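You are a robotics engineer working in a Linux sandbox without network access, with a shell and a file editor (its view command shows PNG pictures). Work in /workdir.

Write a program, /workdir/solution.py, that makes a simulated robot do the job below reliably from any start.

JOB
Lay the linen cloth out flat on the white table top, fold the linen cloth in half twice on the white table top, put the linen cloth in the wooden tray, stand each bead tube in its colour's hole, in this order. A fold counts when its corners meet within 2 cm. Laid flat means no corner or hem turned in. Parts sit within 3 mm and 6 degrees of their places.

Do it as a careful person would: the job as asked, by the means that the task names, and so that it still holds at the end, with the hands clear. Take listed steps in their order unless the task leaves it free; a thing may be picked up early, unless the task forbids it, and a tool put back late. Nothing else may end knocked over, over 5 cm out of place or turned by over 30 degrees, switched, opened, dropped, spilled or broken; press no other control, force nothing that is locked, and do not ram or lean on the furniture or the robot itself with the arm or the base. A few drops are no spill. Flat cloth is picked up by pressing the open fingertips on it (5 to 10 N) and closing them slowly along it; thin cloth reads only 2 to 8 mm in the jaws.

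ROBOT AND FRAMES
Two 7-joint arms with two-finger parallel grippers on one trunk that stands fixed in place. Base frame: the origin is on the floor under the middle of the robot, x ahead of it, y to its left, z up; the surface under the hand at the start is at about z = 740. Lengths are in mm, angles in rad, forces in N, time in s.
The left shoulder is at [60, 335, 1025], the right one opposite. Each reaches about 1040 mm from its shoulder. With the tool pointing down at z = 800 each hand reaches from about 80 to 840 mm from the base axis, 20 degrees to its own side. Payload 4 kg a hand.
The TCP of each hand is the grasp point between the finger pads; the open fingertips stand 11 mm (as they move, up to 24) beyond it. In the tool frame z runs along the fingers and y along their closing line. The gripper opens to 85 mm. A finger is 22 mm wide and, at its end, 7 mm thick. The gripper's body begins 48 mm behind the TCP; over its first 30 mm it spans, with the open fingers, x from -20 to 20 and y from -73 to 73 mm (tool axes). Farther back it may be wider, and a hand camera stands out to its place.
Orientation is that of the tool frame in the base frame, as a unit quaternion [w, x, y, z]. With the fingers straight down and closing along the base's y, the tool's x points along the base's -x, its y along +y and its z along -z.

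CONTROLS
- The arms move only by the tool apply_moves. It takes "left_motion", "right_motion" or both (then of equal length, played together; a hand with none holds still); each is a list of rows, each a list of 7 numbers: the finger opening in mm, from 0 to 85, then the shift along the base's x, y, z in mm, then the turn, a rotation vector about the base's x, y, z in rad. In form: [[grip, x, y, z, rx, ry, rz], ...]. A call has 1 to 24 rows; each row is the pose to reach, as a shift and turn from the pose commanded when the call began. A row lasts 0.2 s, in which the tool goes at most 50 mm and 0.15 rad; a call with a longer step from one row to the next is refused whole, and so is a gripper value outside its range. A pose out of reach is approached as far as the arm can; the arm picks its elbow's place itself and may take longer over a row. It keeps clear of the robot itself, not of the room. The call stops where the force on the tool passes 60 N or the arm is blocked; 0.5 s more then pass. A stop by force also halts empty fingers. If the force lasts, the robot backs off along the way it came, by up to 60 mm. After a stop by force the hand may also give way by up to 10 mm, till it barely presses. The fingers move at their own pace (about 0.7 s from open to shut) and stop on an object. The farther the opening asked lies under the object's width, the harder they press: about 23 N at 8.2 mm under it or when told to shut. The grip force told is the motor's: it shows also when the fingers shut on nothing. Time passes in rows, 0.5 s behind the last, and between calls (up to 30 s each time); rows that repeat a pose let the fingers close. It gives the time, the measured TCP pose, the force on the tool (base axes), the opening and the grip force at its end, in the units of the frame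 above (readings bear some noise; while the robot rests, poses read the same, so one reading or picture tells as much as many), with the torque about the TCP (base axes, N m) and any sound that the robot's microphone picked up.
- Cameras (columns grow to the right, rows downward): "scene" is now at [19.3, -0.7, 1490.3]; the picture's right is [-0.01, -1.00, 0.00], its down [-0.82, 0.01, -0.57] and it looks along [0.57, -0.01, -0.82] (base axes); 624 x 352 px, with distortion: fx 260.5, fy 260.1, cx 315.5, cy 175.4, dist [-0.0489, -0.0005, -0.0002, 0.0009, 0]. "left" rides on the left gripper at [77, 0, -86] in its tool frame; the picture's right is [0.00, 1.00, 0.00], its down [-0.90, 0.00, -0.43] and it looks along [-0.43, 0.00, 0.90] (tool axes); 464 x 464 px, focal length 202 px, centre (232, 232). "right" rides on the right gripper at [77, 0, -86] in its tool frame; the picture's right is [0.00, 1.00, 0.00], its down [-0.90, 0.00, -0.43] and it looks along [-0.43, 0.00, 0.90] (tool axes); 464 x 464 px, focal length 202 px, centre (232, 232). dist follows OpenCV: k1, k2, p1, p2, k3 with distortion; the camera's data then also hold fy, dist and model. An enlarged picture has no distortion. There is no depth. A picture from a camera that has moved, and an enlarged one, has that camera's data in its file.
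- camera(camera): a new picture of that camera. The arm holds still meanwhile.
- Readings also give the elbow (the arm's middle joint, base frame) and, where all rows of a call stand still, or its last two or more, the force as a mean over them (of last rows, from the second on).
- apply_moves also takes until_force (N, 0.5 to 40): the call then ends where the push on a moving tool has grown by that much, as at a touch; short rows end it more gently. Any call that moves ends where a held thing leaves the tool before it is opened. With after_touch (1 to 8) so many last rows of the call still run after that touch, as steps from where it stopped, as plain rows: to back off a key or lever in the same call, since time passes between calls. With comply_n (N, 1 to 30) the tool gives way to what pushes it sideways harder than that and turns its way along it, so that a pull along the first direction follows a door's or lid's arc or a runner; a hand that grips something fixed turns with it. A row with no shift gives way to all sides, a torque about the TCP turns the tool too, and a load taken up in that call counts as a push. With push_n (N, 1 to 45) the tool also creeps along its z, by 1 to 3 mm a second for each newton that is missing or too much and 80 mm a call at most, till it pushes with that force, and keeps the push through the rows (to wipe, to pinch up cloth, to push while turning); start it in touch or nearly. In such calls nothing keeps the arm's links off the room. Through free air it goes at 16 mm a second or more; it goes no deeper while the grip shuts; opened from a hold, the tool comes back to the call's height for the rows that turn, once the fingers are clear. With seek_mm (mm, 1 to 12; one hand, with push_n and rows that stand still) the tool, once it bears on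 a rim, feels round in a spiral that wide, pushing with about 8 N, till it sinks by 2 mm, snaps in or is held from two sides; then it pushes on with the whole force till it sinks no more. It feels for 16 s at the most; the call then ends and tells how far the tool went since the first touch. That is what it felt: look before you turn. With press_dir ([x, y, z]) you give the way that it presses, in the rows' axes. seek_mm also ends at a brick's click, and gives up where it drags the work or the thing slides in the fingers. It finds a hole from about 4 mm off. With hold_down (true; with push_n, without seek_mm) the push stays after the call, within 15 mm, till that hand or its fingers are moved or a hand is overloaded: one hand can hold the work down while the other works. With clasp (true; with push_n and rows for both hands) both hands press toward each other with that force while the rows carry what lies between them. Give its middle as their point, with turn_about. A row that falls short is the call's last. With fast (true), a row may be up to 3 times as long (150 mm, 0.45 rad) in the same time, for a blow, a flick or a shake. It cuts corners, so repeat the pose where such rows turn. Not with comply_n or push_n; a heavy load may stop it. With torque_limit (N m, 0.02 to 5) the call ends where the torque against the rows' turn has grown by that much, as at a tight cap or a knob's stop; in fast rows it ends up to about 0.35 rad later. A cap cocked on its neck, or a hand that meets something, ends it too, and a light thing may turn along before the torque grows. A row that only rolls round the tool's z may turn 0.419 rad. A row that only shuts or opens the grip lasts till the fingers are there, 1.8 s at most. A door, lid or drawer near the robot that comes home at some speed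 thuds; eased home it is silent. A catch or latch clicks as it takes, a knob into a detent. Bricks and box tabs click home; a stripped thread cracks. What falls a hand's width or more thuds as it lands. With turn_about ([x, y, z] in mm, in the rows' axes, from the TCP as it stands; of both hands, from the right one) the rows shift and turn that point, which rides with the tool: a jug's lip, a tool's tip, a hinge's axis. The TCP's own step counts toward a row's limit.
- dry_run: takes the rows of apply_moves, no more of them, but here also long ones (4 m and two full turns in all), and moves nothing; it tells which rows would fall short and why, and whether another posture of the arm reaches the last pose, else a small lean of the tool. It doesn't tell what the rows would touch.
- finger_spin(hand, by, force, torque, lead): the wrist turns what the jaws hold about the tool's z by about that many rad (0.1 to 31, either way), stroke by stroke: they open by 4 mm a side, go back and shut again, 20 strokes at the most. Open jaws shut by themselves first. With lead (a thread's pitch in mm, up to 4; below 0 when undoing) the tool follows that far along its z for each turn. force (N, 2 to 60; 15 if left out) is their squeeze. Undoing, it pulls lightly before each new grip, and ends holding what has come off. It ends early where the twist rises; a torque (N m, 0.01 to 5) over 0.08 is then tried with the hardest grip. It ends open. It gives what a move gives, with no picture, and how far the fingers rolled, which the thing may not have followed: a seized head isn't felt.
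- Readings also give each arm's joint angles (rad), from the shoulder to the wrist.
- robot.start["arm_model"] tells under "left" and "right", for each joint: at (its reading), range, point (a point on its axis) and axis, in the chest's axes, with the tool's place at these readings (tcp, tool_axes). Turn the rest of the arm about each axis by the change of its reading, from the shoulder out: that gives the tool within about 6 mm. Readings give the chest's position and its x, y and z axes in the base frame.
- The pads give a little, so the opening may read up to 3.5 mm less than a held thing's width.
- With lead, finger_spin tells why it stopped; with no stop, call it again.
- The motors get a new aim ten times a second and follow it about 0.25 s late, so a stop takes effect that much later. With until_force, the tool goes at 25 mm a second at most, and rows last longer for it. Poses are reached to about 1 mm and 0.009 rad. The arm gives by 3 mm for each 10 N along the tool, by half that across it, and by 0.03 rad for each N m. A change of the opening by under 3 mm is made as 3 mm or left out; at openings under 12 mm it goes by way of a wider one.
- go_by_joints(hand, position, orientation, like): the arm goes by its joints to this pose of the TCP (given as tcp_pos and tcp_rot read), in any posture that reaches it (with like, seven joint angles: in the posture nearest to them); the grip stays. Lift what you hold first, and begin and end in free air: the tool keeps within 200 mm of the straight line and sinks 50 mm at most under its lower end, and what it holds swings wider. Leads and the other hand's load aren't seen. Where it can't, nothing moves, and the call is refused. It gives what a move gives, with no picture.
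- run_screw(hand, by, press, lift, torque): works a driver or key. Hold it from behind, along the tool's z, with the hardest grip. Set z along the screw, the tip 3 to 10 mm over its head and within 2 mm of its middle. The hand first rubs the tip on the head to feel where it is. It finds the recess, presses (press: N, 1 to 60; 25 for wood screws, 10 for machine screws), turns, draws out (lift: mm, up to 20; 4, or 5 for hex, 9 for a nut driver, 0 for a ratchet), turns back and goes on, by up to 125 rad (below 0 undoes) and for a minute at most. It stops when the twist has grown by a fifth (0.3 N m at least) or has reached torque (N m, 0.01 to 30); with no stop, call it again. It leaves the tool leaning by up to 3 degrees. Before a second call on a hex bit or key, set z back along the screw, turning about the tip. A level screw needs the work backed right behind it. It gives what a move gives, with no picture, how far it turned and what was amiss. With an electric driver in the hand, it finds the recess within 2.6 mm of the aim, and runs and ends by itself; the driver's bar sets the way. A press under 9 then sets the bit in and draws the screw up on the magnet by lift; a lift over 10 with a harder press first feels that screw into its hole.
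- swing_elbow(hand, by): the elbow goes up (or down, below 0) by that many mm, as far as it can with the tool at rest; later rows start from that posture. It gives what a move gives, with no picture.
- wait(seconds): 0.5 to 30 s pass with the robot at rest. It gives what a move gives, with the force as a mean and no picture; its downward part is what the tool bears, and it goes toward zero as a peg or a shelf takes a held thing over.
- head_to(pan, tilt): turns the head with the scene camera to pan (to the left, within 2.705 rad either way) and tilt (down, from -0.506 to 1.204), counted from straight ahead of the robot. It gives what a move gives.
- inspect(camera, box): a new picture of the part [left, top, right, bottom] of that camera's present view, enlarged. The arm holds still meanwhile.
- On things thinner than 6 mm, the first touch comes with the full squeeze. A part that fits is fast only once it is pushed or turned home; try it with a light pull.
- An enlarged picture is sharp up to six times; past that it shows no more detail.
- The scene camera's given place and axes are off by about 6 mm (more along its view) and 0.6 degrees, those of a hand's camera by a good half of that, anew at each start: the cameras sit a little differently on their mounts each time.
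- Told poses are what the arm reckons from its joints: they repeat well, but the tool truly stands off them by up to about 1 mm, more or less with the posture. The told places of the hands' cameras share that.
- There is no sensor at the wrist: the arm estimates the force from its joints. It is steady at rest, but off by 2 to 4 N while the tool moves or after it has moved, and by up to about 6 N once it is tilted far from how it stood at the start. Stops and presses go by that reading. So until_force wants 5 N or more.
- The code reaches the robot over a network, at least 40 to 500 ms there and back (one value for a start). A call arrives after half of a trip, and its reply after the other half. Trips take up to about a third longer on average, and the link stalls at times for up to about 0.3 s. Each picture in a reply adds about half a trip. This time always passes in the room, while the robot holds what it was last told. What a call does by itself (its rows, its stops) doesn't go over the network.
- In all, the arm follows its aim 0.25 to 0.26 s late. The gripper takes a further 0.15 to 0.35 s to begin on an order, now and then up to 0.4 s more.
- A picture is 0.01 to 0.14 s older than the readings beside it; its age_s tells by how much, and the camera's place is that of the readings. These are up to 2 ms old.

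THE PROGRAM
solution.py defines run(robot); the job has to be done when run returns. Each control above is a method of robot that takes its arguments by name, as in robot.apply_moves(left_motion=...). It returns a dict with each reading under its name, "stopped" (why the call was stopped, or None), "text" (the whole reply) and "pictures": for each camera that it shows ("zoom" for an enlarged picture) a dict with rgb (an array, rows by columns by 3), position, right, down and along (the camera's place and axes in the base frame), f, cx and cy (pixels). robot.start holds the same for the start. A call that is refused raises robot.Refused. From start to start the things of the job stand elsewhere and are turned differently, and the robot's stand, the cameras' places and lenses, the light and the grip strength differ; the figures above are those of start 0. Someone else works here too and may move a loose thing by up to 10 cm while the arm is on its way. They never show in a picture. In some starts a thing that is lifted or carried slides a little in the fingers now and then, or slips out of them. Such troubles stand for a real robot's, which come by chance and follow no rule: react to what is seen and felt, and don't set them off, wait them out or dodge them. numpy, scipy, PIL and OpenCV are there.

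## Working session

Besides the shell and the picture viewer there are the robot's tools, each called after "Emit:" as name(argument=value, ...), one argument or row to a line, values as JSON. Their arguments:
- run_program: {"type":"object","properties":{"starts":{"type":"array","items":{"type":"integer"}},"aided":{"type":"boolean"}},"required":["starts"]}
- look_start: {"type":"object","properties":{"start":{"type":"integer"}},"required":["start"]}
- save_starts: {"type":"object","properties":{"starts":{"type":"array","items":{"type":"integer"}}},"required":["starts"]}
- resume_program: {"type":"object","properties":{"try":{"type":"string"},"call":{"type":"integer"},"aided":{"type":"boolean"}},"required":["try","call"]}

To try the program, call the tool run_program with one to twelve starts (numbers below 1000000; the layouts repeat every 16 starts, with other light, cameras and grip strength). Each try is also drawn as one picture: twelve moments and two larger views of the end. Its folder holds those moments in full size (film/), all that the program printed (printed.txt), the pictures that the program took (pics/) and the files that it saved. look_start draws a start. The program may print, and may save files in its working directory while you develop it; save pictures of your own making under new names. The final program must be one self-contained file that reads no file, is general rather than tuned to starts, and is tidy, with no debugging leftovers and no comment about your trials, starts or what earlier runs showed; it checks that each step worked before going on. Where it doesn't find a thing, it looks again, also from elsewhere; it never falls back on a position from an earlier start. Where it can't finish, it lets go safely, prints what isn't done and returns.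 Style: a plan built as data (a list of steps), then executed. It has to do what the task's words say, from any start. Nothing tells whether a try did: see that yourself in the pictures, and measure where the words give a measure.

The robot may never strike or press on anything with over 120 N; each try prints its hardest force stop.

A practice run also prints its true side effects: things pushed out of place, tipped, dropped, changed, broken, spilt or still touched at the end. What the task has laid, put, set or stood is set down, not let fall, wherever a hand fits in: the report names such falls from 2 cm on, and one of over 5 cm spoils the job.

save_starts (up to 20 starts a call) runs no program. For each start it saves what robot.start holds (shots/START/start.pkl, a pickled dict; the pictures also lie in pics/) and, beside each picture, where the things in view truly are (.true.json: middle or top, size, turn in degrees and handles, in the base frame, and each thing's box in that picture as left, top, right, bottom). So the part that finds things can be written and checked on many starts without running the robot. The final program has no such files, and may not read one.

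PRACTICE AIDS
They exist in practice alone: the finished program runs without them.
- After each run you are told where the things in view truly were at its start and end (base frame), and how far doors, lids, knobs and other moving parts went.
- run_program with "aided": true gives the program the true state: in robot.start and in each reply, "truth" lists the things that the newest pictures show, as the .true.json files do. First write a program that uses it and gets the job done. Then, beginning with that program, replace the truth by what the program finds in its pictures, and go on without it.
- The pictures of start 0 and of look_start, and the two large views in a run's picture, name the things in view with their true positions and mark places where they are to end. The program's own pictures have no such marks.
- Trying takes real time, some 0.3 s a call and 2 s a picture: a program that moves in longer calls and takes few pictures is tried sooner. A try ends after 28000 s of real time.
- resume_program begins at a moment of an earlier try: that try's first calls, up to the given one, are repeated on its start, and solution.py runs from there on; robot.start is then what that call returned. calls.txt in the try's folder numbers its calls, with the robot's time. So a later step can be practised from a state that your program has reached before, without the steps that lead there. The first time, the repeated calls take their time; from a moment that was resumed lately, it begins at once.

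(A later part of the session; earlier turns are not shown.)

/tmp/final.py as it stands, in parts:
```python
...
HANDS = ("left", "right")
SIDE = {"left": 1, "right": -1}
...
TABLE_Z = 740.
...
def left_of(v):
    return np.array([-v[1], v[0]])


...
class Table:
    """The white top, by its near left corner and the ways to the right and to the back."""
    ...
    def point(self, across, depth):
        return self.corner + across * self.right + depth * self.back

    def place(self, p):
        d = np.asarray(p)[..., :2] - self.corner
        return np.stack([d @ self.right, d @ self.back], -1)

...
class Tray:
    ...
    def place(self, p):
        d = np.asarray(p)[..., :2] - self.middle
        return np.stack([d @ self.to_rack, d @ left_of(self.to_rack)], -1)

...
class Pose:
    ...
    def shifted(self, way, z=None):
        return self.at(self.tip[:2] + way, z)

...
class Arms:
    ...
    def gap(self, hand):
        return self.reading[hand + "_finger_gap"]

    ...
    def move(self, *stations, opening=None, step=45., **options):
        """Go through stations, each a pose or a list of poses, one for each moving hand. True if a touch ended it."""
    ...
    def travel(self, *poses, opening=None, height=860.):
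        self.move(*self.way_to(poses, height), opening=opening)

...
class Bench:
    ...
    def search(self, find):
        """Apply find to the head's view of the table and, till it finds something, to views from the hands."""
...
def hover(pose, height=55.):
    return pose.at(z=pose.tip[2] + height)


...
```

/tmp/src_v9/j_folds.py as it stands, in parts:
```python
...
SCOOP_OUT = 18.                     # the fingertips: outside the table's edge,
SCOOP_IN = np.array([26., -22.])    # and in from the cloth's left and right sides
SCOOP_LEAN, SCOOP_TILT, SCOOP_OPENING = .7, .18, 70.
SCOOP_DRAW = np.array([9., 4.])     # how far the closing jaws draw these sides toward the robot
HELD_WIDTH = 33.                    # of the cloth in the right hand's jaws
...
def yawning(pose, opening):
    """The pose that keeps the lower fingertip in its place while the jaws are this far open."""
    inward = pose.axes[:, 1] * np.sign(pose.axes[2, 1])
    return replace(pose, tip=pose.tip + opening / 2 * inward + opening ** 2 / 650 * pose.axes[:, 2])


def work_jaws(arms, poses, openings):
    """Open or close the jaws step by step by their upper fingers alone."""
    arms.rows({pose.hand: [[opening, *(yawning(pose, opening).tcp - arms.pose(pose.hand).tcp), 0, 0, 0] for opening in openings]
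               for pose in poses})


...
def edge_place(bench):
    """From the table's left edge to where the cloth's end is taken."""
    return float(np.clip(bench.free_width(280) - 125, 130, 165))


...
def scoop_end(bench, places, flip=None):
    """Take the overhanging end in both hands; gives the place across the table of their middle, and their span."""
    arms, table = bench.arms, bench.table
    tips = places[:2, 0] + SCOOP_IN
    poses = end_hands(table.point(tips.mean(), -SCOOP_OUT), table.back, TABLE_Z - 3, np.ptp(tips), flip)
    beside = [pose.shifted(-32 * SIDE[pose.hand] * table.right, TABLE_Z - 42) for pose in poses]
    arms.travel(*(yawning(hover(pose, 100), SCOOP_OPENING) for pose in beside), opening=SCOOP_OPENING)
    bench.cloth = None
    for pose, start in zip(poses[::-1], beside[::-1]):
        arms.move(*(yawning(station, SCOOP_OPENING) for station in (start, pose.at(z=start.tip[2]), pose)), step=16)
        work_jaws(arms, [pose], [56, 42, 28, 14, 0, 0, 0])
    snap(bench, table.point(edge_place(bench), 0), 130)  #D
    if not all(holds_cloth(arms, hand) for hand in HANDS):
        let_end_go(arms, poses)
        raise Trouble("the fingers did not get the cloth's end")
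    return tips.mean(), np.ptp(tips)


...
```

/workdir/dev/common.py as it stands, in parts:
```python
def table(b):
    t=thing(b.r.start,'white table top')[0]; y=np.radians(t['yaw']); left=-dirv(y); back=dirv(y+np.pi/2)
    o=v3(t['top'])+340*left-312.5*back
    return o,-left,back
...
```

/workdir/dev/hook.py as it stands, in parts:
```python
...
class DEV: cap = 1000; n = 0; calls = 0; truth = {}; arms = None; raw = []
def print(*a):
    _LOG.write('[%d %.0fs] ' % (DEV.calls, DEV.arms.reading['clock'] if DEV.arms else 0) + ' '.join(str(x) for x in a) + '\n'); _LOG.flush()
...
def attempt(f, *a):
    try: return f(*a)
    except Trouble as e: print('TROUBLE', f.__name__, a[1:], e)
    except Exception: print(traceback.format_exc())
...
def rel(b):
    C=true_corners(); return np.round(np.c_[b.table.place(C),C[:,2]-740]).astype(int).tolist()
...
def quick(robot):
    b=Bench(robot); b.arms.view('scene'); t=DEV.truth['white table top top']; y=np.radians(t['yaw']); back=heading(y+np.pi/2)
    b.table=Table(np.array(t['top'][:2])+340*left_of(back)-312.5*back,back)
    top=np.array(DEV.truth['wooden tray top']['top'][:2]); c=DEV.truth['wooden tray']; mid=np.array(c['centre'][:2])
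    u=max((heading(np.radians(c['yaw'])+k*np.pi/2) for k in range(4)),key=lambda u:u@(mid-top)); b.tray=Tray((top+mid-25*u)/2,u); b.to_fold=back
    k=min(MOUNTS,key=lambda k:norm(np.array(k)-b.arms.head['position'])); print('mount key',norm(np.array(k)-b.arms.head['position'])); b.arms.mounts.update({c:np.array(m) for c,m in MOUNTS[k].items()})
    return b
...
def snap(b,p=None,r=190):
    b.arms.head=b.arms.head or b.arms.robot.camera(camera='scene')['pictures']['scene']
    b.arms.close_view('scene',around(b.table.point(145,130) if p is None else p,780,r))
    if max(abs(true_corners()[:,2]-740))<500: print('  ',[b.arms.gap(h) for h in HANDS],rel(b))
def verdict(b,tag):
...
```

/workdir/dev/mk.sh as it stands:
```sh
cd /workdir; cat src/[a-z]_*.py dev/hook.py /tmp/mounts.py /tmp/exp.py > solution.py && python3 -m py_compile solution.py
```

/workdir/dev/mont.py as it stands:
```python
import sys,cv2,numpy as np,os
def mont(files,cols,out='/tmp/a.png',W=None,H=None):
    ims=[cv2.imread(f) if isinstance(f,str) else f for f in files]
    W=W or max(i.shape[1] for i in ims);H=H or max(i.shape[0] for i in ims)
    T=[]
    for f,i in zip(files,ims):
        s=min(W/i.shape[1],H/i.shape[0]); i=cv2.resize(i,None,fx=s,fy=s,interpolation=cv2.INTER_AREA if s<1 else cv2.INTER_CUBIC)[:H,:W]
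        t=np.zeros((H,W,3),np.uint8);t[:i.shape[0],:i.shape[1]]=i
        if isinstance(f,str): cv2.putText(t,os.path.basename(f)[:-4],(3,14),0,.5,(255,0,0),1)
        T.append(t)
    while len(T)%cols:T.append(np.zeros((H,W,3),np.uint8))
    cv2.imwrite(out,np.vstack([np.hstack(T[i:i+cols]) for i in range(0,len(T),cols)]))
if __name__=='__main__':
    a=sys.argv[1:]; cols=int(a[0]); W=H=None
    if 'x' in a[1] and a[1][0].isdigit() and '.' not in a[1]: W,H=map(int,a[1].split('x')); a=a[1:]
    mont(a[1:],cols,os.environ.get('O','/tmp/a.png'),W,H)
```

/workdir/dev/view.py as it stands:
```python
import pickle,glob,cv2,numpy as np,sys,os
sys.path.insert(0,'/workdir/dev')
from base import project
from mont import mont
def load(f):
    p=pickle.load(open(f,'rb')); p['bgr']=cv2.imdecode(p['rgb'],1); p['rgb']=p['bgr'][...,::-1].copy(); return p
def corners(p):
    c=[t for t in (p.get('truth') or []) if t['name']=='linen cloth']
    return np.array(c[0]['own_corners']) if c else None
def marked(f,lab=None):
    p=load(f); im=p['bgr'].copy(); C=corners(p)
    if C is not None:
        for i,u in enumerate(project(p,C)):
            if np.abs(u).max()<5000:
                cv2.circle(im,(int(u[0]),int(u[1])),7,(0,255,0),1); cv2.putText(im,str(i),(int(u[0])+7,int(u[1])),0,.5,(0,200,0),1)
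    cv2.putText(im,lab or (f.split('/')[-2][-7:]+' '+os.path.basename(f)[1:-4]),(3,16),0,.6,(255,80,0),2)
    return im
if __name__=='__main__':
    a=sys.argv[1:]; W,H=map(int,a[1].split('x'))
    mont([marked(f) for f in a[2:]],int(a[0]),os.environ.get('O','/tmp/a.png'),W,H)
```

```bash
cd /workdir; ls runs/068_start{49,50,58}/*snap* ; python3 dev/view.py 3 520x420 $(ls runs/068_start49/*snap*|head -1) $(ls runs/068_start50/*snap*|head -1) $(ls runs/068_start58/*snap*|head -1) runs/068_start58/d127* runs/068_start50/d277* runs/068_start58/d158*
```

```text
runs/068_start49/d280_snap.pkl
runs/068_start49/d283_snap.pkl
runs/068_start49/d304_snap.pkl
runs/068_start49/d308_snap.pkl
runs/068_start50/d284_snap.pkl
runs/068_start50/d287_snap.pkl
runs/068_start58/d134_snap.pkl
runs/068_start58/d137_snap.pkl
runs/068_start58/d158_snap.pkl
runs/068_start58/d163_snap.pkl
```

View /tmp/a.png

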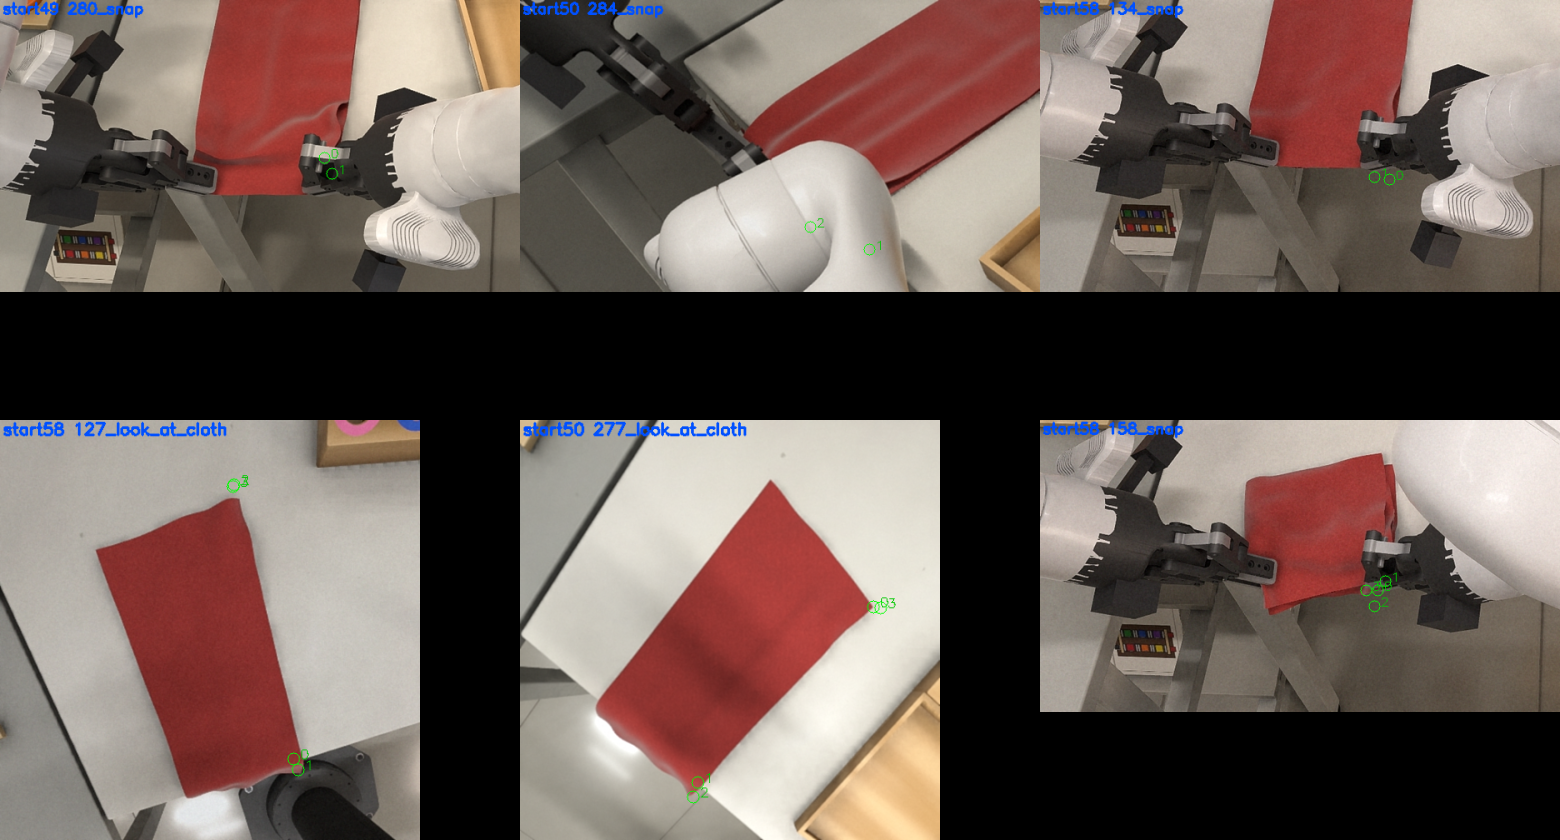

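```bash
cd /workdir; python3 dev/mounts.py 068_start58 068_start49 068_start50 068_start53 >/dev/null; python3 - <<'E'
import re
s=open('dev/hook.py').read()
s=s.replace("b.table=Table(np.array(t['top'][:2])+340*left_of(back)-312.5*back,back)","b.table=Table(np.array(t['top'][:2])+344.3*left_of(back)-316.7*back,back)")
open('dev/hook.py','w').write(s)
s=open('src/j_folds.py').read()
s=s.replace("SCOOP_LEAN, SCOOP_TILT, SCOOP_OPENING = .7, .18, 70.","SCOOP_LEAN, SCOOP_TILT, SCOOP_OPENING = .7, .18, 84.\n# The lower fingertip starts close to the edge, under a corner that may hang straight down, and sweeps it out and up.\nSCOOP_WAY = ((32, 13, 54, .15), (0, 13, 54, .15), (0, 13, 47, .15), (0, 22, 40, .15), (0, 28, 28, .1), (0, 28, 16, .05),\n             (0, SCOOP_OUT, 8, 0), (0, SCOOP_OUT, 3, 0))        # aside, outside the edge, below the top, and added lean")
old=s[s.index("    beside = [pose.shifted(-32"):s.index("        work_jaws(arms, [pose], [56")]
new='''    ways = [[yawning(replace(pose, lean=pose.lean + lean * SIDE[pose.hand] * table.right)
                     .shifted((SCOOP_OUT - out) * table.back - aside * SIDE[pose.hand] * table.right, TABLE_Z - below), SCOOP_OPENING)
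             for aside, out, below, lean in SCOOP_WAY] for pose in poses]
    arms.travel(*(hover(way[0], 110) for way in ways), opening=SCOOP_OPENING)
    bench.cloth = None
    for pose, way in zip(poses[::-1], ways[::-1]):
        for st in way if getattr(DEV, 'slow', 0) and pose.hand == 'right' else (): arms.move(st, step=16); snap(bench, table.point(edge_place(bench), 0), 130)  #D
        if getattr(DEV, 'slow', 0) and pose.hand == 'right': way = way[-1:]  #D
        arms.move(*way, step=16)
'''
s=s.replace(old,new).replace("[56, 42, 28, 14, 0, 0, 0]","[70, 56, 42, 28, 14, 0, 0, 0]")
open('src/j_folds.py','w').write(s)
E
cat > /tmp/exp.py <<'E'
def exp(robot):
    DEV.cap=5000; DEV.slow=1
    b=quick(robot); b.to_fold=b.table.back*0+left_of(b.table.back)
    places=np.array([[97.0, -33.0], [236.0, -29.0], [235.0, 249.0], [98.0, 251.0]])
    print(rel(b))
    attempt(scoop_end,b,places,0.)
E
sh dev/mk.sh; sed -n 125,130p runs/068_start58/calls.txt | cut -c1-150
```

```text
125 323.6 s inspect
126 328.2 s apply_moves
127 328.4 s inspect
128 335.8 s apply_moves
129 339.4 s apply_moves
130 342.8 s apply_moves
```

Emit:
resume_program(
  try="068_start58",
  call=127,
  aided=true,
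)

```text
start 58: the program ran to its end; ended at 362 s after 24 calls; force stops 0; side effects: kit cloth is still touched; picture: runs/069_start58/film.png
truly, at the start (base frame, mm): linen cloth middle [604.0, 204.0, 757.0], its own corners [[540.0, 278.0, 748.0], [564.0, 204.0, 742.0], [576.0, 160.0, 750.0], [706.0, 233.0, 741.0]], 29% lying open; white table top top [672.0, 23.0, 740.0], turned -90.0 degrees; wooden tray top [716.0, -61.0, 745.0], turned 75.0 degrees; wooden tray middle [692.0, -55.0, 754.0], turned 75.0 degrees; bead tube middle [459.0, -109.0, 768.0], turned -103.0 degrees; bead tube middle [460.0, -243.0, 768.0], turned 63.0 degrees; bead tube middle [595.0, -246.0, 768.0], turned -107.0 degrees; bead tube middle [418.0, -44.0, 768.0], turned 67.0 degrees; cone holder middle [513.0, 468.0, 774.0], turned -90.0 degrees; tension disc middle [577.0, 468.0, 762.0], turned -90.0 degrees; tension weight middle [629.0, 468.0, 759.0], turned -90.0 degrees; violet cord cone middle [693.0, 468.0, 813.0], turned -90.0 degrees; spooler parts board middle [605.0, 508.0, 757.0], turned -90.0 degrees; tension disc middle [511.0, 548.0, 762.0], turned -90.0 degrees; guide arm middle [604.0, 548.0, 765.0], turned -90.0 degrees; guide mast middle [695.0, 548.0, 835.0], turned -90.0 degrees
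truly, at the end (base frame, mm): linen cloth middle [465.0, 199.0, 742.0], its own corners [[341.0, 135.0, 716.0], [328.0, 141.0, 752.0], [602.0, 134.0, 741.0], [601.0, 134.0, 741.0]], 49% lying open; white table top top [672.0, 23.0, 740.0], turned -90.0 degrees; wooden tray top [716.0, -61.0, 745.0], turned 75.0 degrees; wooden tray middle [692.0, -55.0, 754.0], turned 75.0 degrees; bead tube middle [459.0, -109.0, 768.0], turned -103.0 degrees; bead tube middle [460.0, -243.0, 768.0], turned 63.0 degrees; bead tube middle [418.0, -44.0, 768.0], turned 67.0 degrees; cone holder middle [513.0, 468.0, 774.0], turned -90.0 degrees; tension disc middle [577.0, 468.0, 762.0], turned -90.0 degrees; tension disc middle [511.0, 548.0, 762.0], turned -90.0 degrees; tension weight middle [629.0, 468.0, 759.0], turned -90.0 degrees; spooler parts board middle [605.0, 508.0, 757.0], turned -90.0 degrees; guide arm middle [604.0, 548.0, 765.0], turned -90.0 degrees; violet cord cone middle [693.0, 468.0, 813.0], turned -90.0 degrees; white reserve cone middle [502.0, 583.0, 532.0], turned -68.0 degrees
```

```bash
cd /workdir; cat $(ls -d runs/069*)/log.txt
```

```text
[1 328s] mount key 0.0
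[1 328s] [[231, -8, -26], [232, -20, -18], [234, 247, 1], [233, 246, 1]]
[5 341s]    [85.2, 84.4] [[231, -8, -26], [232, -20, -18], [234, 247, 1], [233, 246, 1]]
[7 343s]    [85.2, 84.4] [[231, -8, -26], [232, -20, -18], [234, 247, 1], [233, 246, 1]]
[9 344s]    [85.2, 84.4] [[231, -8, -26], [232, -20, -18], [234, 247, 1], [233, 246, 1]]
[11 346s]    [85.2, 84.4] [[231, -8, -26], [232, -20, -18], [234, 247, 1], [233, 246, 1]]
[13 347s]    [85.2, 84.4] [[231, -8, -26], [230, -26, -10], [234, 247, 1], [233, 246, 1]]
[15 349s]    [85.2, 84.4] [[231, -8, -26], [226, -28, 4], [234, 247, 1], [233, 246, 1]]
[17 350s]    [85.2, 84.4] [[231, -8, -26], [224, -28, 13], [234, 247, 1], [233, 246, 1]]
[19 351s]    [85.2, 84.4] [[231, -8, -26], [222, -27, 19], [234, 247, 1], [233, 246, 1]]
[24 362s]    [2.0, 1.6] [[232, -14, -24], [226, -27, 12], [233, 247, 1], [233, 246, 1]]
```

```bash
cd /workdir; python3 - <<'E'
s=open('src/j_folds.py').read()
i=s.index("SCOOP_WAY = ("); j=s.index("SCOOP_DRAW")
s=s[:i]+'''SCOOP_WAY = ((32, 13, 54, 1.), (0, 12.5, 54, 1.), (0, 12.5, 43, 1.), (0, 15, 37, 1.), (0, 21, 32, 1.), (0, 28, 25, .7), (0, 28, 16, .4),
             (0, SCOOP_OUT, 8, 0), (0, SCOOP_OUT, 3, 0))        # aside, outside the edge, below the top, and how much flatter
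'''+s[j:]
s=s.replace("pose.lean + lean * SIDE[pose.hand] * table.right)","pose.lean + flatter * (.15 * SIDE[pose.hand] * table.right - .07 * table.back))").replace("below, lean in SCOOP_WAY","below, flatter in SCOOP_WAY")
open('src/j_folds.py','w').write(s)
s=open('dev/hook.py').read()
s=s.replace("print('  ',[b.arms.gap(h) for h in HANDS],rel(b))","print('  ',[b.arms.gap(h) for h in HANDS],rel(b),*([b.table.place(b.arms.pose('right').tip),np.array(b.arms.reading['right_ft_force'])] if getattr(DEV,'slow',0) else []))")
open('dev/hook.py','w').write(s)
E
sh dev/mk.sh
```

```text
(no output)
```

Emit:
resume_program(
  try="068_start58",
  call=127,
  aided=true,
)

```text
start 58: the program ran to its end; ended at 365 s after 26 calls; force stops 0; side effects: kit cloth is still touched; picture: runs/070_start58/film.png
truly, at the start (base frame, mm): linen cloth middle [604.0, 204.0, 757.0], its own corners [[540.0, 278.0, 748.0], [564.0, 204.0, 742.0], [576.0, 160.0, 750.0], [706.0, 233.0, 741.0]], 29% lying open; white table top top [672.0, 23.0, 740.0], turned -90.0 degrees; wooden tray top [716.0, -61.0, 745.0], turned 75.0 degrees; wooden tray middle [692.0, -55.0, 754.0], turned 75.0 degrees; bead tube middle [459.0, -109.0, 768.0], turned -103.0 degrees; bead tube middle [460.0, -243.0, 768.0], turned 63.0 degrees; bead tube middle [595.0, -246.0, 768.0], turned -107.0 degrees; bead tube middle [418.0, -44.0, 768.0], turned 67.0 degrees; cone holder middle [513.0, 468.0, 774.0], turned -90.0 degrees; tension disc middle [577.0, 468.0, 762.0], turned -90.0 degrees; tension weight middle [629.0, 468.0, 759.0], turned -90.0 degrees; violet cord cone middle [693.0, 468.0, 813.0], turned -90.0 degrees; spooler parts board middle [605.0, 508.0, 757.0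], turned -90.0 degrees; tension disc middle [511.0, 548.0, 762.0], turned -90.0 degrees; guide arm middle [604.0, 548.0, 765.0], turned -90.0 degrees; guide mast middle [695.0, 548.0, 835.0], turned -90.0 degrees
truly, at the end (base frame, mm): linen cloth middle [443.0, 203.0, 742.0], its own corners [[331.0, 144.0, 749.0], [329.0, 138.0, 756.0], [577.0, 145.0, 742.0], [576.0, 145.0, 741.0]], 44% lying open; white table top top [672.0, 23.0, 740.0], turned -90.0 degrees; wooden tray top [716.0, -61.0, 745.0], turned 75.0 degrees; wooden tray middle [692.0, -55.0, 754.0], turned 75.0 degrees; bead tube middle [459.0, -109.0, 768.0], turned -103.0 degrees; bead tube middle [460.0, -243.0, 768.0], turned 63.0 degrees; bead tube middle [418.0, -44.0, 768.0], turned 67.0 degrees; cone holder middle [513.0, 468.0, 774.0], turned -90.0 degrees; tension disc middle [577.0, 468.0, 762.0], turned -90.0 degrees; tension disc middle [511.0, 548.0, 762.0], turned -90.0 degrees; tension weight middle [629.0, 468.0, 759.0], turned -90.0 degrees; spooler parts board middle [605.0, 508.0, 757.0], turned -90.0 degrees; guide arm middle [604.0, 548.0, 765.0], turned -90.0 degrees; violet cord cone middle [693.0, 468.0, 813.0], turned -90.0 degrees; white reserve cone middle [502.0, 583.0, 532.0], turned -68.0 degrees
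```

```bash
cd /workdir; cat $(ls -d runs/070*)/log.txt
```

```text
[1 328s] mount key 0.0
[1 328s] [[231, -8, -26], [232, -20, -18], [234, 247, 1], [233, 246, 1]]
[5 341s]    [85.2, 84.4] [[231, -8, -26], [232, -20, -18], [234, 247, 1], [233, 246, 1]] [210.  -12.8] [-0.4 -2.9 -0.4]
[7 343s]    [85.2, 84.4] [[231, -8, -26], [232, -20, -18], [234, 247, 1], [233, 246, 1]] [178.4 -13.3] [-0.1 -1.1  0.7]
[9 345s]    [85.2, 84.4] [[231, -7, -25], [232, -21, -17], [234, 247, 1], [233, 246, 1]] [178.1 -13.6] [-0.6 -0.4 -0.4]
[11 346s]    [85.2, 84.4] [[231, -9, -20], [232, -25, -13], [234, 247, 1], [233, 246, 1]] [178.3 -16. ] [-0.7 -0.5  0.4]
[13 347s]    [85.2, 84.4] [[231, -16, -15], [232, -27, -8], [234, 247, 1], [233, 246, 1]] [178.3 -21.8] [-0.4 -1.9  0.3]
[15 349s]    [85.2, 84.4] [[226, -23, -10], [230, -27, -8], [234, 247, 1], [233, 246, 1]] [177.  -28.4] [-1.4 -2.1  0. ]
[17 350s]    [85.2, 84.4] [[224, -25, 2], [227, -28, 7], [234, 247, 1], [233, 246, 1]] [175.6 -29. ] [-0.9 -2.1  0.8]
[19 352s]    [85.2, 84.4] [[225, -23, 10], [225, -27, 15], [234, 247, 1], [233, 246, 1]] [175.4 -18.3] [ 1.6 -1.1 -0.9]
[21 353s]    [85.2, 84.4] [[223, -23, 16], [223, -26, 22], [234, 247, 1], [233, 246, 1]] [174.3 -18.8] [ 2.  -2.2 -0.5]
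[26 364s]    [2.0, 2.0] [[223, -24, 9], [229, -26, 16], [222, 222, 2], [222, 221, 1]] [213.8 -18.4] [ 0.3 -1.1 -0.3]
```

```bash
cd /workdir; python3 dev/view.py 2 760x430 runs/069_start58/d024* runs/070_start58/d021* runs/070_start58/d026* runs/070_start58/d011*
```

```text
(no output)
```

View /tmp/a.png

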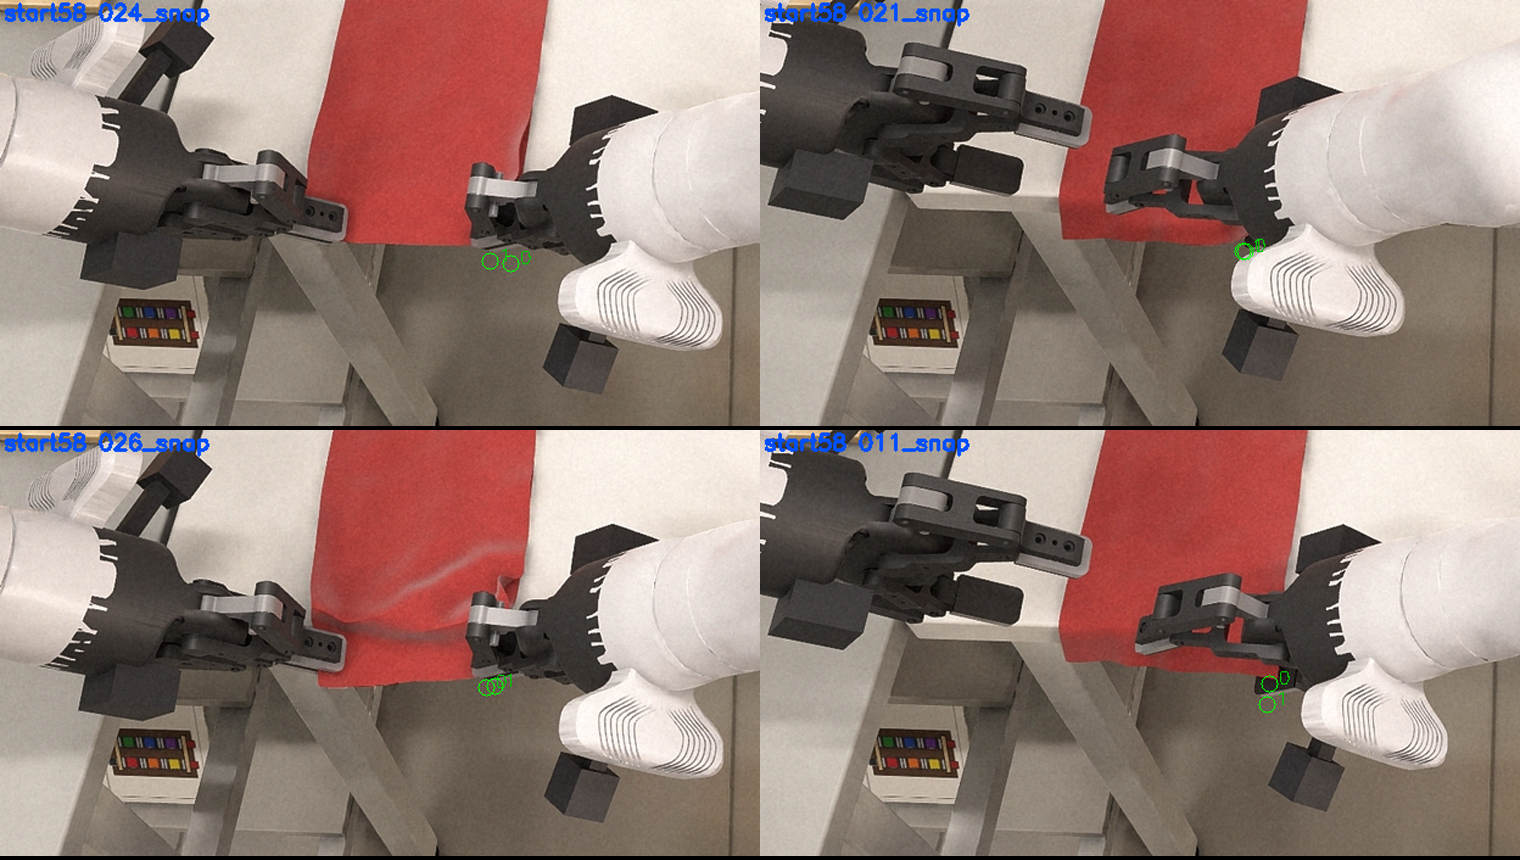

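```bash
cd /workdir; python3 - <<'E'
s=open('src/j_folds.py').read()
i=s.index("        for st in way if getattr"); j=s.index("    snap(bench, table.point(edge_place(bench), 0), 130)  #D\n    if not all(holds")
s=s[:i]+'''        if getattr(DEV, 'slow', 0) and pose.hand == 'left': [(arms.move(*way[a:b], step=16), snap(bench, table.point(edge_place(bench), 0), 130)) for a, b in ((0, 3), (3, 6), (6, 7))]; way = way[7:]  #D
        arms.move(*way, step=16)
        getattr(DEV, 'slow', 0) and snap(bench, table.point(edge_place(bench), 0), 130)  #D
        work_jaws(arms, [pose], [70, 56, 42, 28, 14, 0, 0, 0])
        getattr(DEV, 'slow', 0) and pose.hand == 'right' and snap(bench, table.point(edge_place(bench), 0), 130)  #D
'''+s[j:]
open('src/j_folds.py','w').write(s)
E
cat > /tmp/exp.py <<'E'
def exp(robot):
    global bring_end_out
    DEV.cap=5000; DEV.slow=1
    b=quick(robot); b.to_fold=left_of(b.table.back)
    real=bring_end_out
    bring_end_out=lambda *a:np.array([[97.0, -33.0], [236.0, -29.0], [235.0, 249.0], [98.0, 251.0]])
    print(rel(b))
    attempt(fold_in_half_again,b)
E
sh dev/mk.sh
```

```text
(no output)
```

Emit:
resume_program(
  try="068_start58",
  call=127,
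  aided=true,
)

```text
start 58: the program ran to its end; ended at 386 s after 27 calls; force stops 0; side effects: none; picture: runs/071_start58/film.png
truly, at the start (base frame, mm): linen cloth middle [604.0, 204.0, 757.0], its own corners [[540.0, 278.0, 748.0], [564.0, 204.0, 742.0], [576.0, 160.0, 750.0], [706.0, 233.0, 741.0]], 29% lying open; white table top top [672.0, 23.0, 740.0], turned -90.0 degrees; wooden tray top [716.0, -61.0, 745.0], turned 75.0 degrees; wooden tray middle [692.0, -55.0, 754.0], turned 75.0 degrees; bead tube middle [459.0, -109.0, 768.0], turned -103.0 degrees; bead tube middle [460.0, -243.0, 768.0], turned 63.0 degrees; bead tube middle [595.0, -246.0, 768.0], turned -107.0 degrees; bead tube middle [418.0, -44.0, 768.0], turned 67.0 degrees; cone holder middle [513.0, 468.0, 774.0], turned -90.0 degrees; tension disc middle [577.0, 468.0, 762.0], turned -90.0 degrees; tension weight middle [629.0, 468.0, 759.0], turned -90.0 degrees; violet cord cone middle [693.0, 468.0, 813.0], turned -90.0 degrees; spooler parts board middle [605.0, 508.0, 757.0], turned -90.0 degrees; tension disc middle [511.0, 548.0, 762.0], turned -90.0 degrees; guide arm middle [604.0, 548.0, 765.0], turned -90.0 degrees; guide mast middle [695.0, 548.0, 835.0], turned -90.0 degrees
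truly, at the end (base frame, mm): linen cloth middle [533.0, 204.0, 745.0], its own corners [[595.0, 144.0, 745.0], [594.0, 141.0, 743.0], [582.0, 131.0, 741.0], [580.0, 132.0, 741.0]], 25% lying open; white table top top [672.0, 23.0, 740.0], turned -90.0 degrees; wooden tray top [716.0, -61.0, 745.0], turned 75.0 degrees; wooden tray middle [692.0, -55.0, 754.0], turned 75.0 degrees; bead tube middle [459.0, -109.0, 768.0], turned -103.0 degrees; bead tube middle [460.0, -243.0, 768.0], turned 63.0 degrees; bead tube middle [595.0, -246.0, 768.0], turned -107.0 degrees; bead tube middle [418.0, -44.0, 768.0], turned 67.0 degrees; cone holder middle [513.0, 468.0, 774.0], turned -90.0 degrees; tension disc middle [577.0, 468.0, 762.0], turned -90.0 degrees; tension weight middle [629.0, 468.0, 759.0], turned -90.0 degrees; violet cord cone middle [693.0, 468.0, 813.0], turned -90.0 degrees; spooler parts board middle [605.0, 508.0, 757.0], turned -90.0 degrees; tension disc middle [511.0, 548.0, 762.0], turned -90.0 degrees; guide arm middle [604.0, 548.0, 765.0], turned -90.0 degrees; guide mast middle [695.0, 548.0, 835.0], turned -90.0 degrees
```

```bash
cd /workdir; cat $(ls -d runs/071*)/log.txt
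```

```text
[1 328s] mount key 0.0
[1 328s] [[231, -8, -26], [232, -20, -18], [234, 247, 1], [233, 246, 1]]
[5 344s]    [85.2, 84.4] [[223, -25, 16], [223, -27, 20], [234, 247, 1], [233, 246, 1]] [174.7 -18.3] [ 0.4 -1.9 -0.1]
[7 346s]    [85.2, 2.0] [[223, -27, 7], [229, -27, 16], [236, 233, 2], [236, 231, 1]] [214.2 -18.3] [-1.4 -1.6  0.8]
[9 350s]    [85.2, 2.0] [[223, -27, 7], [229, -27, 16], [236, 233, 2], [236, 231, 1]] [214.2 -18.3] [-1.1 -1.6  1.4]
[11 352s]    [85.2, 2.0] [[222, -27, 7], [229, -27, 16], [236, 233, 2], [236, 231, 1]] [214.2 -18.2] [-0.8 -1.4  0.9]
[13 353s]    [85.2, 2.0] [[223, -27, 7], [229, -27, 16], [236, 233, 2], [236, 231, 1]] [214.2 -18.2] [-0.4 -1.9  1. ]
[15 355s]    [85.2, 2.0] [[222, -27, 7], [229, -27, 16], [236, 233, 2], [236, 231, 1]] [214.2 -18.3] [ 0.  -2.2  1. ]
[17 358s]    [2.0, 2.0] [[222, -27, 7], [229, -27, 16], [234, 231, 2], [234, 230, 1]] [214.2 -18.3] [ 0.  -2.3  1.2]
[20 366s]    [2.0, 2.0] [[210, 235, 28], [218, 227, 34], [235, 227, 2], [235, 225, 1]] [202.2 228.3] [-1.1 -1.1  0.5]
[27 385s] STATE area 0.24 open 0.25  [[223, 240, 5], [226, 239, 3], [236, 227, 1], [235, 225, 1]]
[27 385s]   frame [143.1 131.  140.6 136.7] fill 0.97 split 0 {'10': 4, '20': 19, '21': 16, '30': 20, '31': 17, '32': 2}
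```

```bash
cd /workdir; cat > /tmp/t27.py <<'E'
import glob,re,ast,numpy as np,sys
for d in sorted(glob.glob('/workdir/runs/0[67]*_start*')):
    try: L=open(d+'/log.txt').read().split('\n')
    except: continue
    for i,l in enumerate(L[:-3]):
        m=re.search(r'end (\[\[.*?\]\]) (\[\[.*\]\])',l)
        if not m: continue
        ms=[re.match(r'\[\d+ \d+s\]\s+(\[[\d., ]+\]) (\[\[.*\]\])',L[i+k]) for k in (1,2)]
        m3=re.search(r'STATE.*?(\[\[.*\]\])',L[i+3])
        if not all(ms) or not m3: continue
        P=np.array(ast.literal_eval(m[1])); C=np.array(ast.literal_eval(m[2])); D,E=(np.array(ast.literal_eval(x[2])) for x in ms); F=np.array(ast.literal_eval(m3[1]))
        near=np.where(C[:,1]<60)[0]; far=np.where(C[:,1]>=60)[0]
        if len(near)!=2: continue
        tip=np.array([P[2,0]-33,P[1,1]+P[2,1]+18-8])
        print(d[14:].replace('_start',' '),'P',P[1].astype(int),P[2].astype(int),'far',[X[far,:2].mean(0).round().astype(int).tolist() for X in (C,D,E,F)],'held',D[near].tolist(),'land-tip',(F[near,:2]-tip).astype(int).tolist(),'err',(F[near,:2]-F[far,:2].mean(0)).astype(int).tolist(),F[near,2], re.search(r'frame (\[.*?\])',L[i+4])[1])
E
python3 /tmp/t27.py; for s in 49 54 62; do grep -A9 "STEP put the cloth" runs/068_start$s/log.txt | tail -6 | cut -c1-200;  grep "in tray" runs/068_start$s/log.txt; done
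```

```text
066 19 P [233 -32] [233 250] far [[231, 245], [230, 243], [224, 247], [242, 249]] held [[226, -28, 22], [223, -24, 18]] land-tip [[42, -4], [41, -4]] err [[0, -25], [0, -25]] [27 27] [138.1 127.9 145.1 128.9]
067 19 P [235 -32] [233 250] far [[231, 245], [229, 239], [229, 235], [238, 238]] held [[228, -32, 20], [225, -26, 16]] land-tip [[37, 14], [33, 14]] err [[0, 4], [-4, 4]] [10  9] [139.7 128.8 142.2 135.7]
068 49 P [233 -31] [237 248] far [[237, 245], [227, 235], [226, 240], [230, 244]] held [[214, -6, 6], [225, -25, 18]] land-tip [[15, -1], [26, 13]] err [[-11, -18], [0, -4]] [18 21] [147.6 130.8 139.9 127.7]
068 50 P [230 -30] [232 246] far [[230, 244], [231, 232], [231, 223], [231, 223]] held [[231, -1, -32], [222, -27, 14]] land-tip [[-114, -135], [23, 4]] err [[-146, -132], [-9, 7]] [7 4] [137.7 158.1 140.7 144.9]
068 53 P [233 -31] [236 250] far [[236, 244], [238, 231], [238, 230], [238, 230]] held [[213, -16, -1], [224, -32, 12]] land-tip [[4, 5], [20, 16]] err [[-30, 3], [-14, 14]] [15  3] [150.  137.2 145.3 140.9]
068 54 P [233 -30] [237 251] far [[234, 244], [232, 232], [232, 232], [234, 236]] held [[222, -26, 12], [229, -22, 22]] land-tip [[24, 10], [31, 9]] err [[-6, 5], [0, 4]] [4 5] [138.  136.7 143.1 141.2]
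068 58 P [236 -29] [235 249] far [[234, 246], [230, 241], [232, 237], [232, 237]] held [[231, -12, -26], [225, -27, 14]] land-tip [[17, 3], [14, 17]] err [[-13, -4], [-16, 10]] [18  4] [149.  139.1 138.9 143.4]
068 59 P [235 -33] [231 251] far [[228, 248], [224, 232], [228, 228], [227, 228]] held [[221, -31, 15], [221, -24, 15]] land-tip [[14, 9], [15, 6]] err [[-15, 9], [-14, 6]] [7 9] [149.9 127.1 141.6 137.6]
068 62 P [229 -32] [237 249] far [[236, 244], [227, 236], [228, 235], [228, 236]] held [[220, -22, 18], [226, -23, 25]] land-tip [[25, 4], [32, 3]] err [[1, -4], [8, -5]] [4 5] [144.4 138.5 140.5 141.6]
[298 693s] STATE area 0.24 open 0.24  [[223, -15, 20], [224, -25, 9], [227, -19, -5], [227, -20, -6]]
[298 693s]   frame [149.4 129.8 138.4 134.5] fill 0.96 split 0 {'10': 15, '20': 26, '21': 16, '30': 27, '31': 16, '32': 1}
[298 693s]   end [[101.0, -28.0], [235.0, -31.0], [228.0, 118.0], [98.0, 111.0]] [[223, -15, 20], [224, -25, 9], [227, -19, -5], [227, -20, -6]]
[304 709s]    [11.2, 4.8] [[232, -14, 28], [226, -25, 18], [223, -22, 13], [222, -20, 11]]
[306 714s]   aloft {'10': 16, '20': 19, '21': 7, '30': 21, '31': 10, '32': 3} [ 0.2 -0. ]
[308 718s]    [10.8, 4.0] [[513, 84, 47], [510, 73, 38], [506, 75, 32], [504, 76, 30]]
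[314 732s]   in tray 2.106876881656504 1.0253670371024632 [-9.5 -2.4] {'10': 15, '20': 14, '21': 5, '30': 17, '31': 8, '32': 4} 768.0
[156 410s] STATE area 0.23 open 0.24  [[227, -24, -17], [226, -12, -26], [229, -22, -11], [232, -25, -15]]
[156 410s]   frame [130.4 136.6 131.8 140.1] fill 0.98 split 0 {'10': 15, '20': 7, '21': 18, '30': 5, '31': 18, '32': 6}
[156 410s]   end [[92.0, -34.0], [233.0, -31.0], [230.0, 107.0], [93.0, 109.0]] [[227, -24, -17], [226, -12, -26], [229, -22, -11], [232, -25, -15]]
[162 427s]    [2.3, 3.0] [[229, -30, 17], [222, -12, 10], [229, -26, 20], [231, -29, 20]]
[165 435s]   aloft {'10': 20, '20': 4, '21': 19, '30': 5, '31': 22, '32': 3} [-0.2  0.5]
[167 440s]    [2.3, 3.0] [[539, 221, 39], [530, 239, 32], [539, 225, 42], [541, 222, 43]]
[173 456s]   in tray -0.4812078251327563 0.9102554548395307 [-15.2  -1.8] {'10': 14, '20': 3, '21': 14, '30': 1, '31': 15, '32': 3} 779.0
[154 433s] STATE area 0.24 open 0.27  [[236, -22, -7], [232, -18, -15], [230, -24, -6], [230, -31, -9]]
[154 433s]   frame [140.9 138.1 134.  140.5] fill 0.97 split 0 {'10': 10, '20': 6, '21': 11, '30': 11, '31': 14, '32': 8}
[154 433s]   end [[96.0, -33.0], [236.0, -32.0], [231.0, 112.0], [93.0, 107.0]] [[236, -22, -7], [232, -18, -15], [230, -24, -6], [230, -31, -9]]
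[160 451s]    [3.5, 3.1] [[228, -25, 19], [225, -25, 14], [226, -29, 18], [226, -34, 16]]
[162 457s]   aloft {'10': 6, '20': 5, '21': 6, '30': 10, '31': 10, '32': 5} [-0.8  0.7]
[164 462s]    [3.1, 3.1] [[476, 244, 38], [473, 244, 34], [474, 240, 37], [474, 235, 35]]
[170 479s]   in tray 0.17615403752827774 1.0132147984325237 [-8.2  8.6] {'10': 5, '20': 7, '21': 6, '30': 9, '31': 9, '32': 4} 766.0
```

```bash
cd /workdir; python3 dev/view.py 3 520x400 runs/071_start58/d005* runs/071_start58/d007* runs/071_start58/d017* runs/071_start58/d020* runs/071_start58/d027* runs/068_start53/d192*
```

```text
(no output)
```

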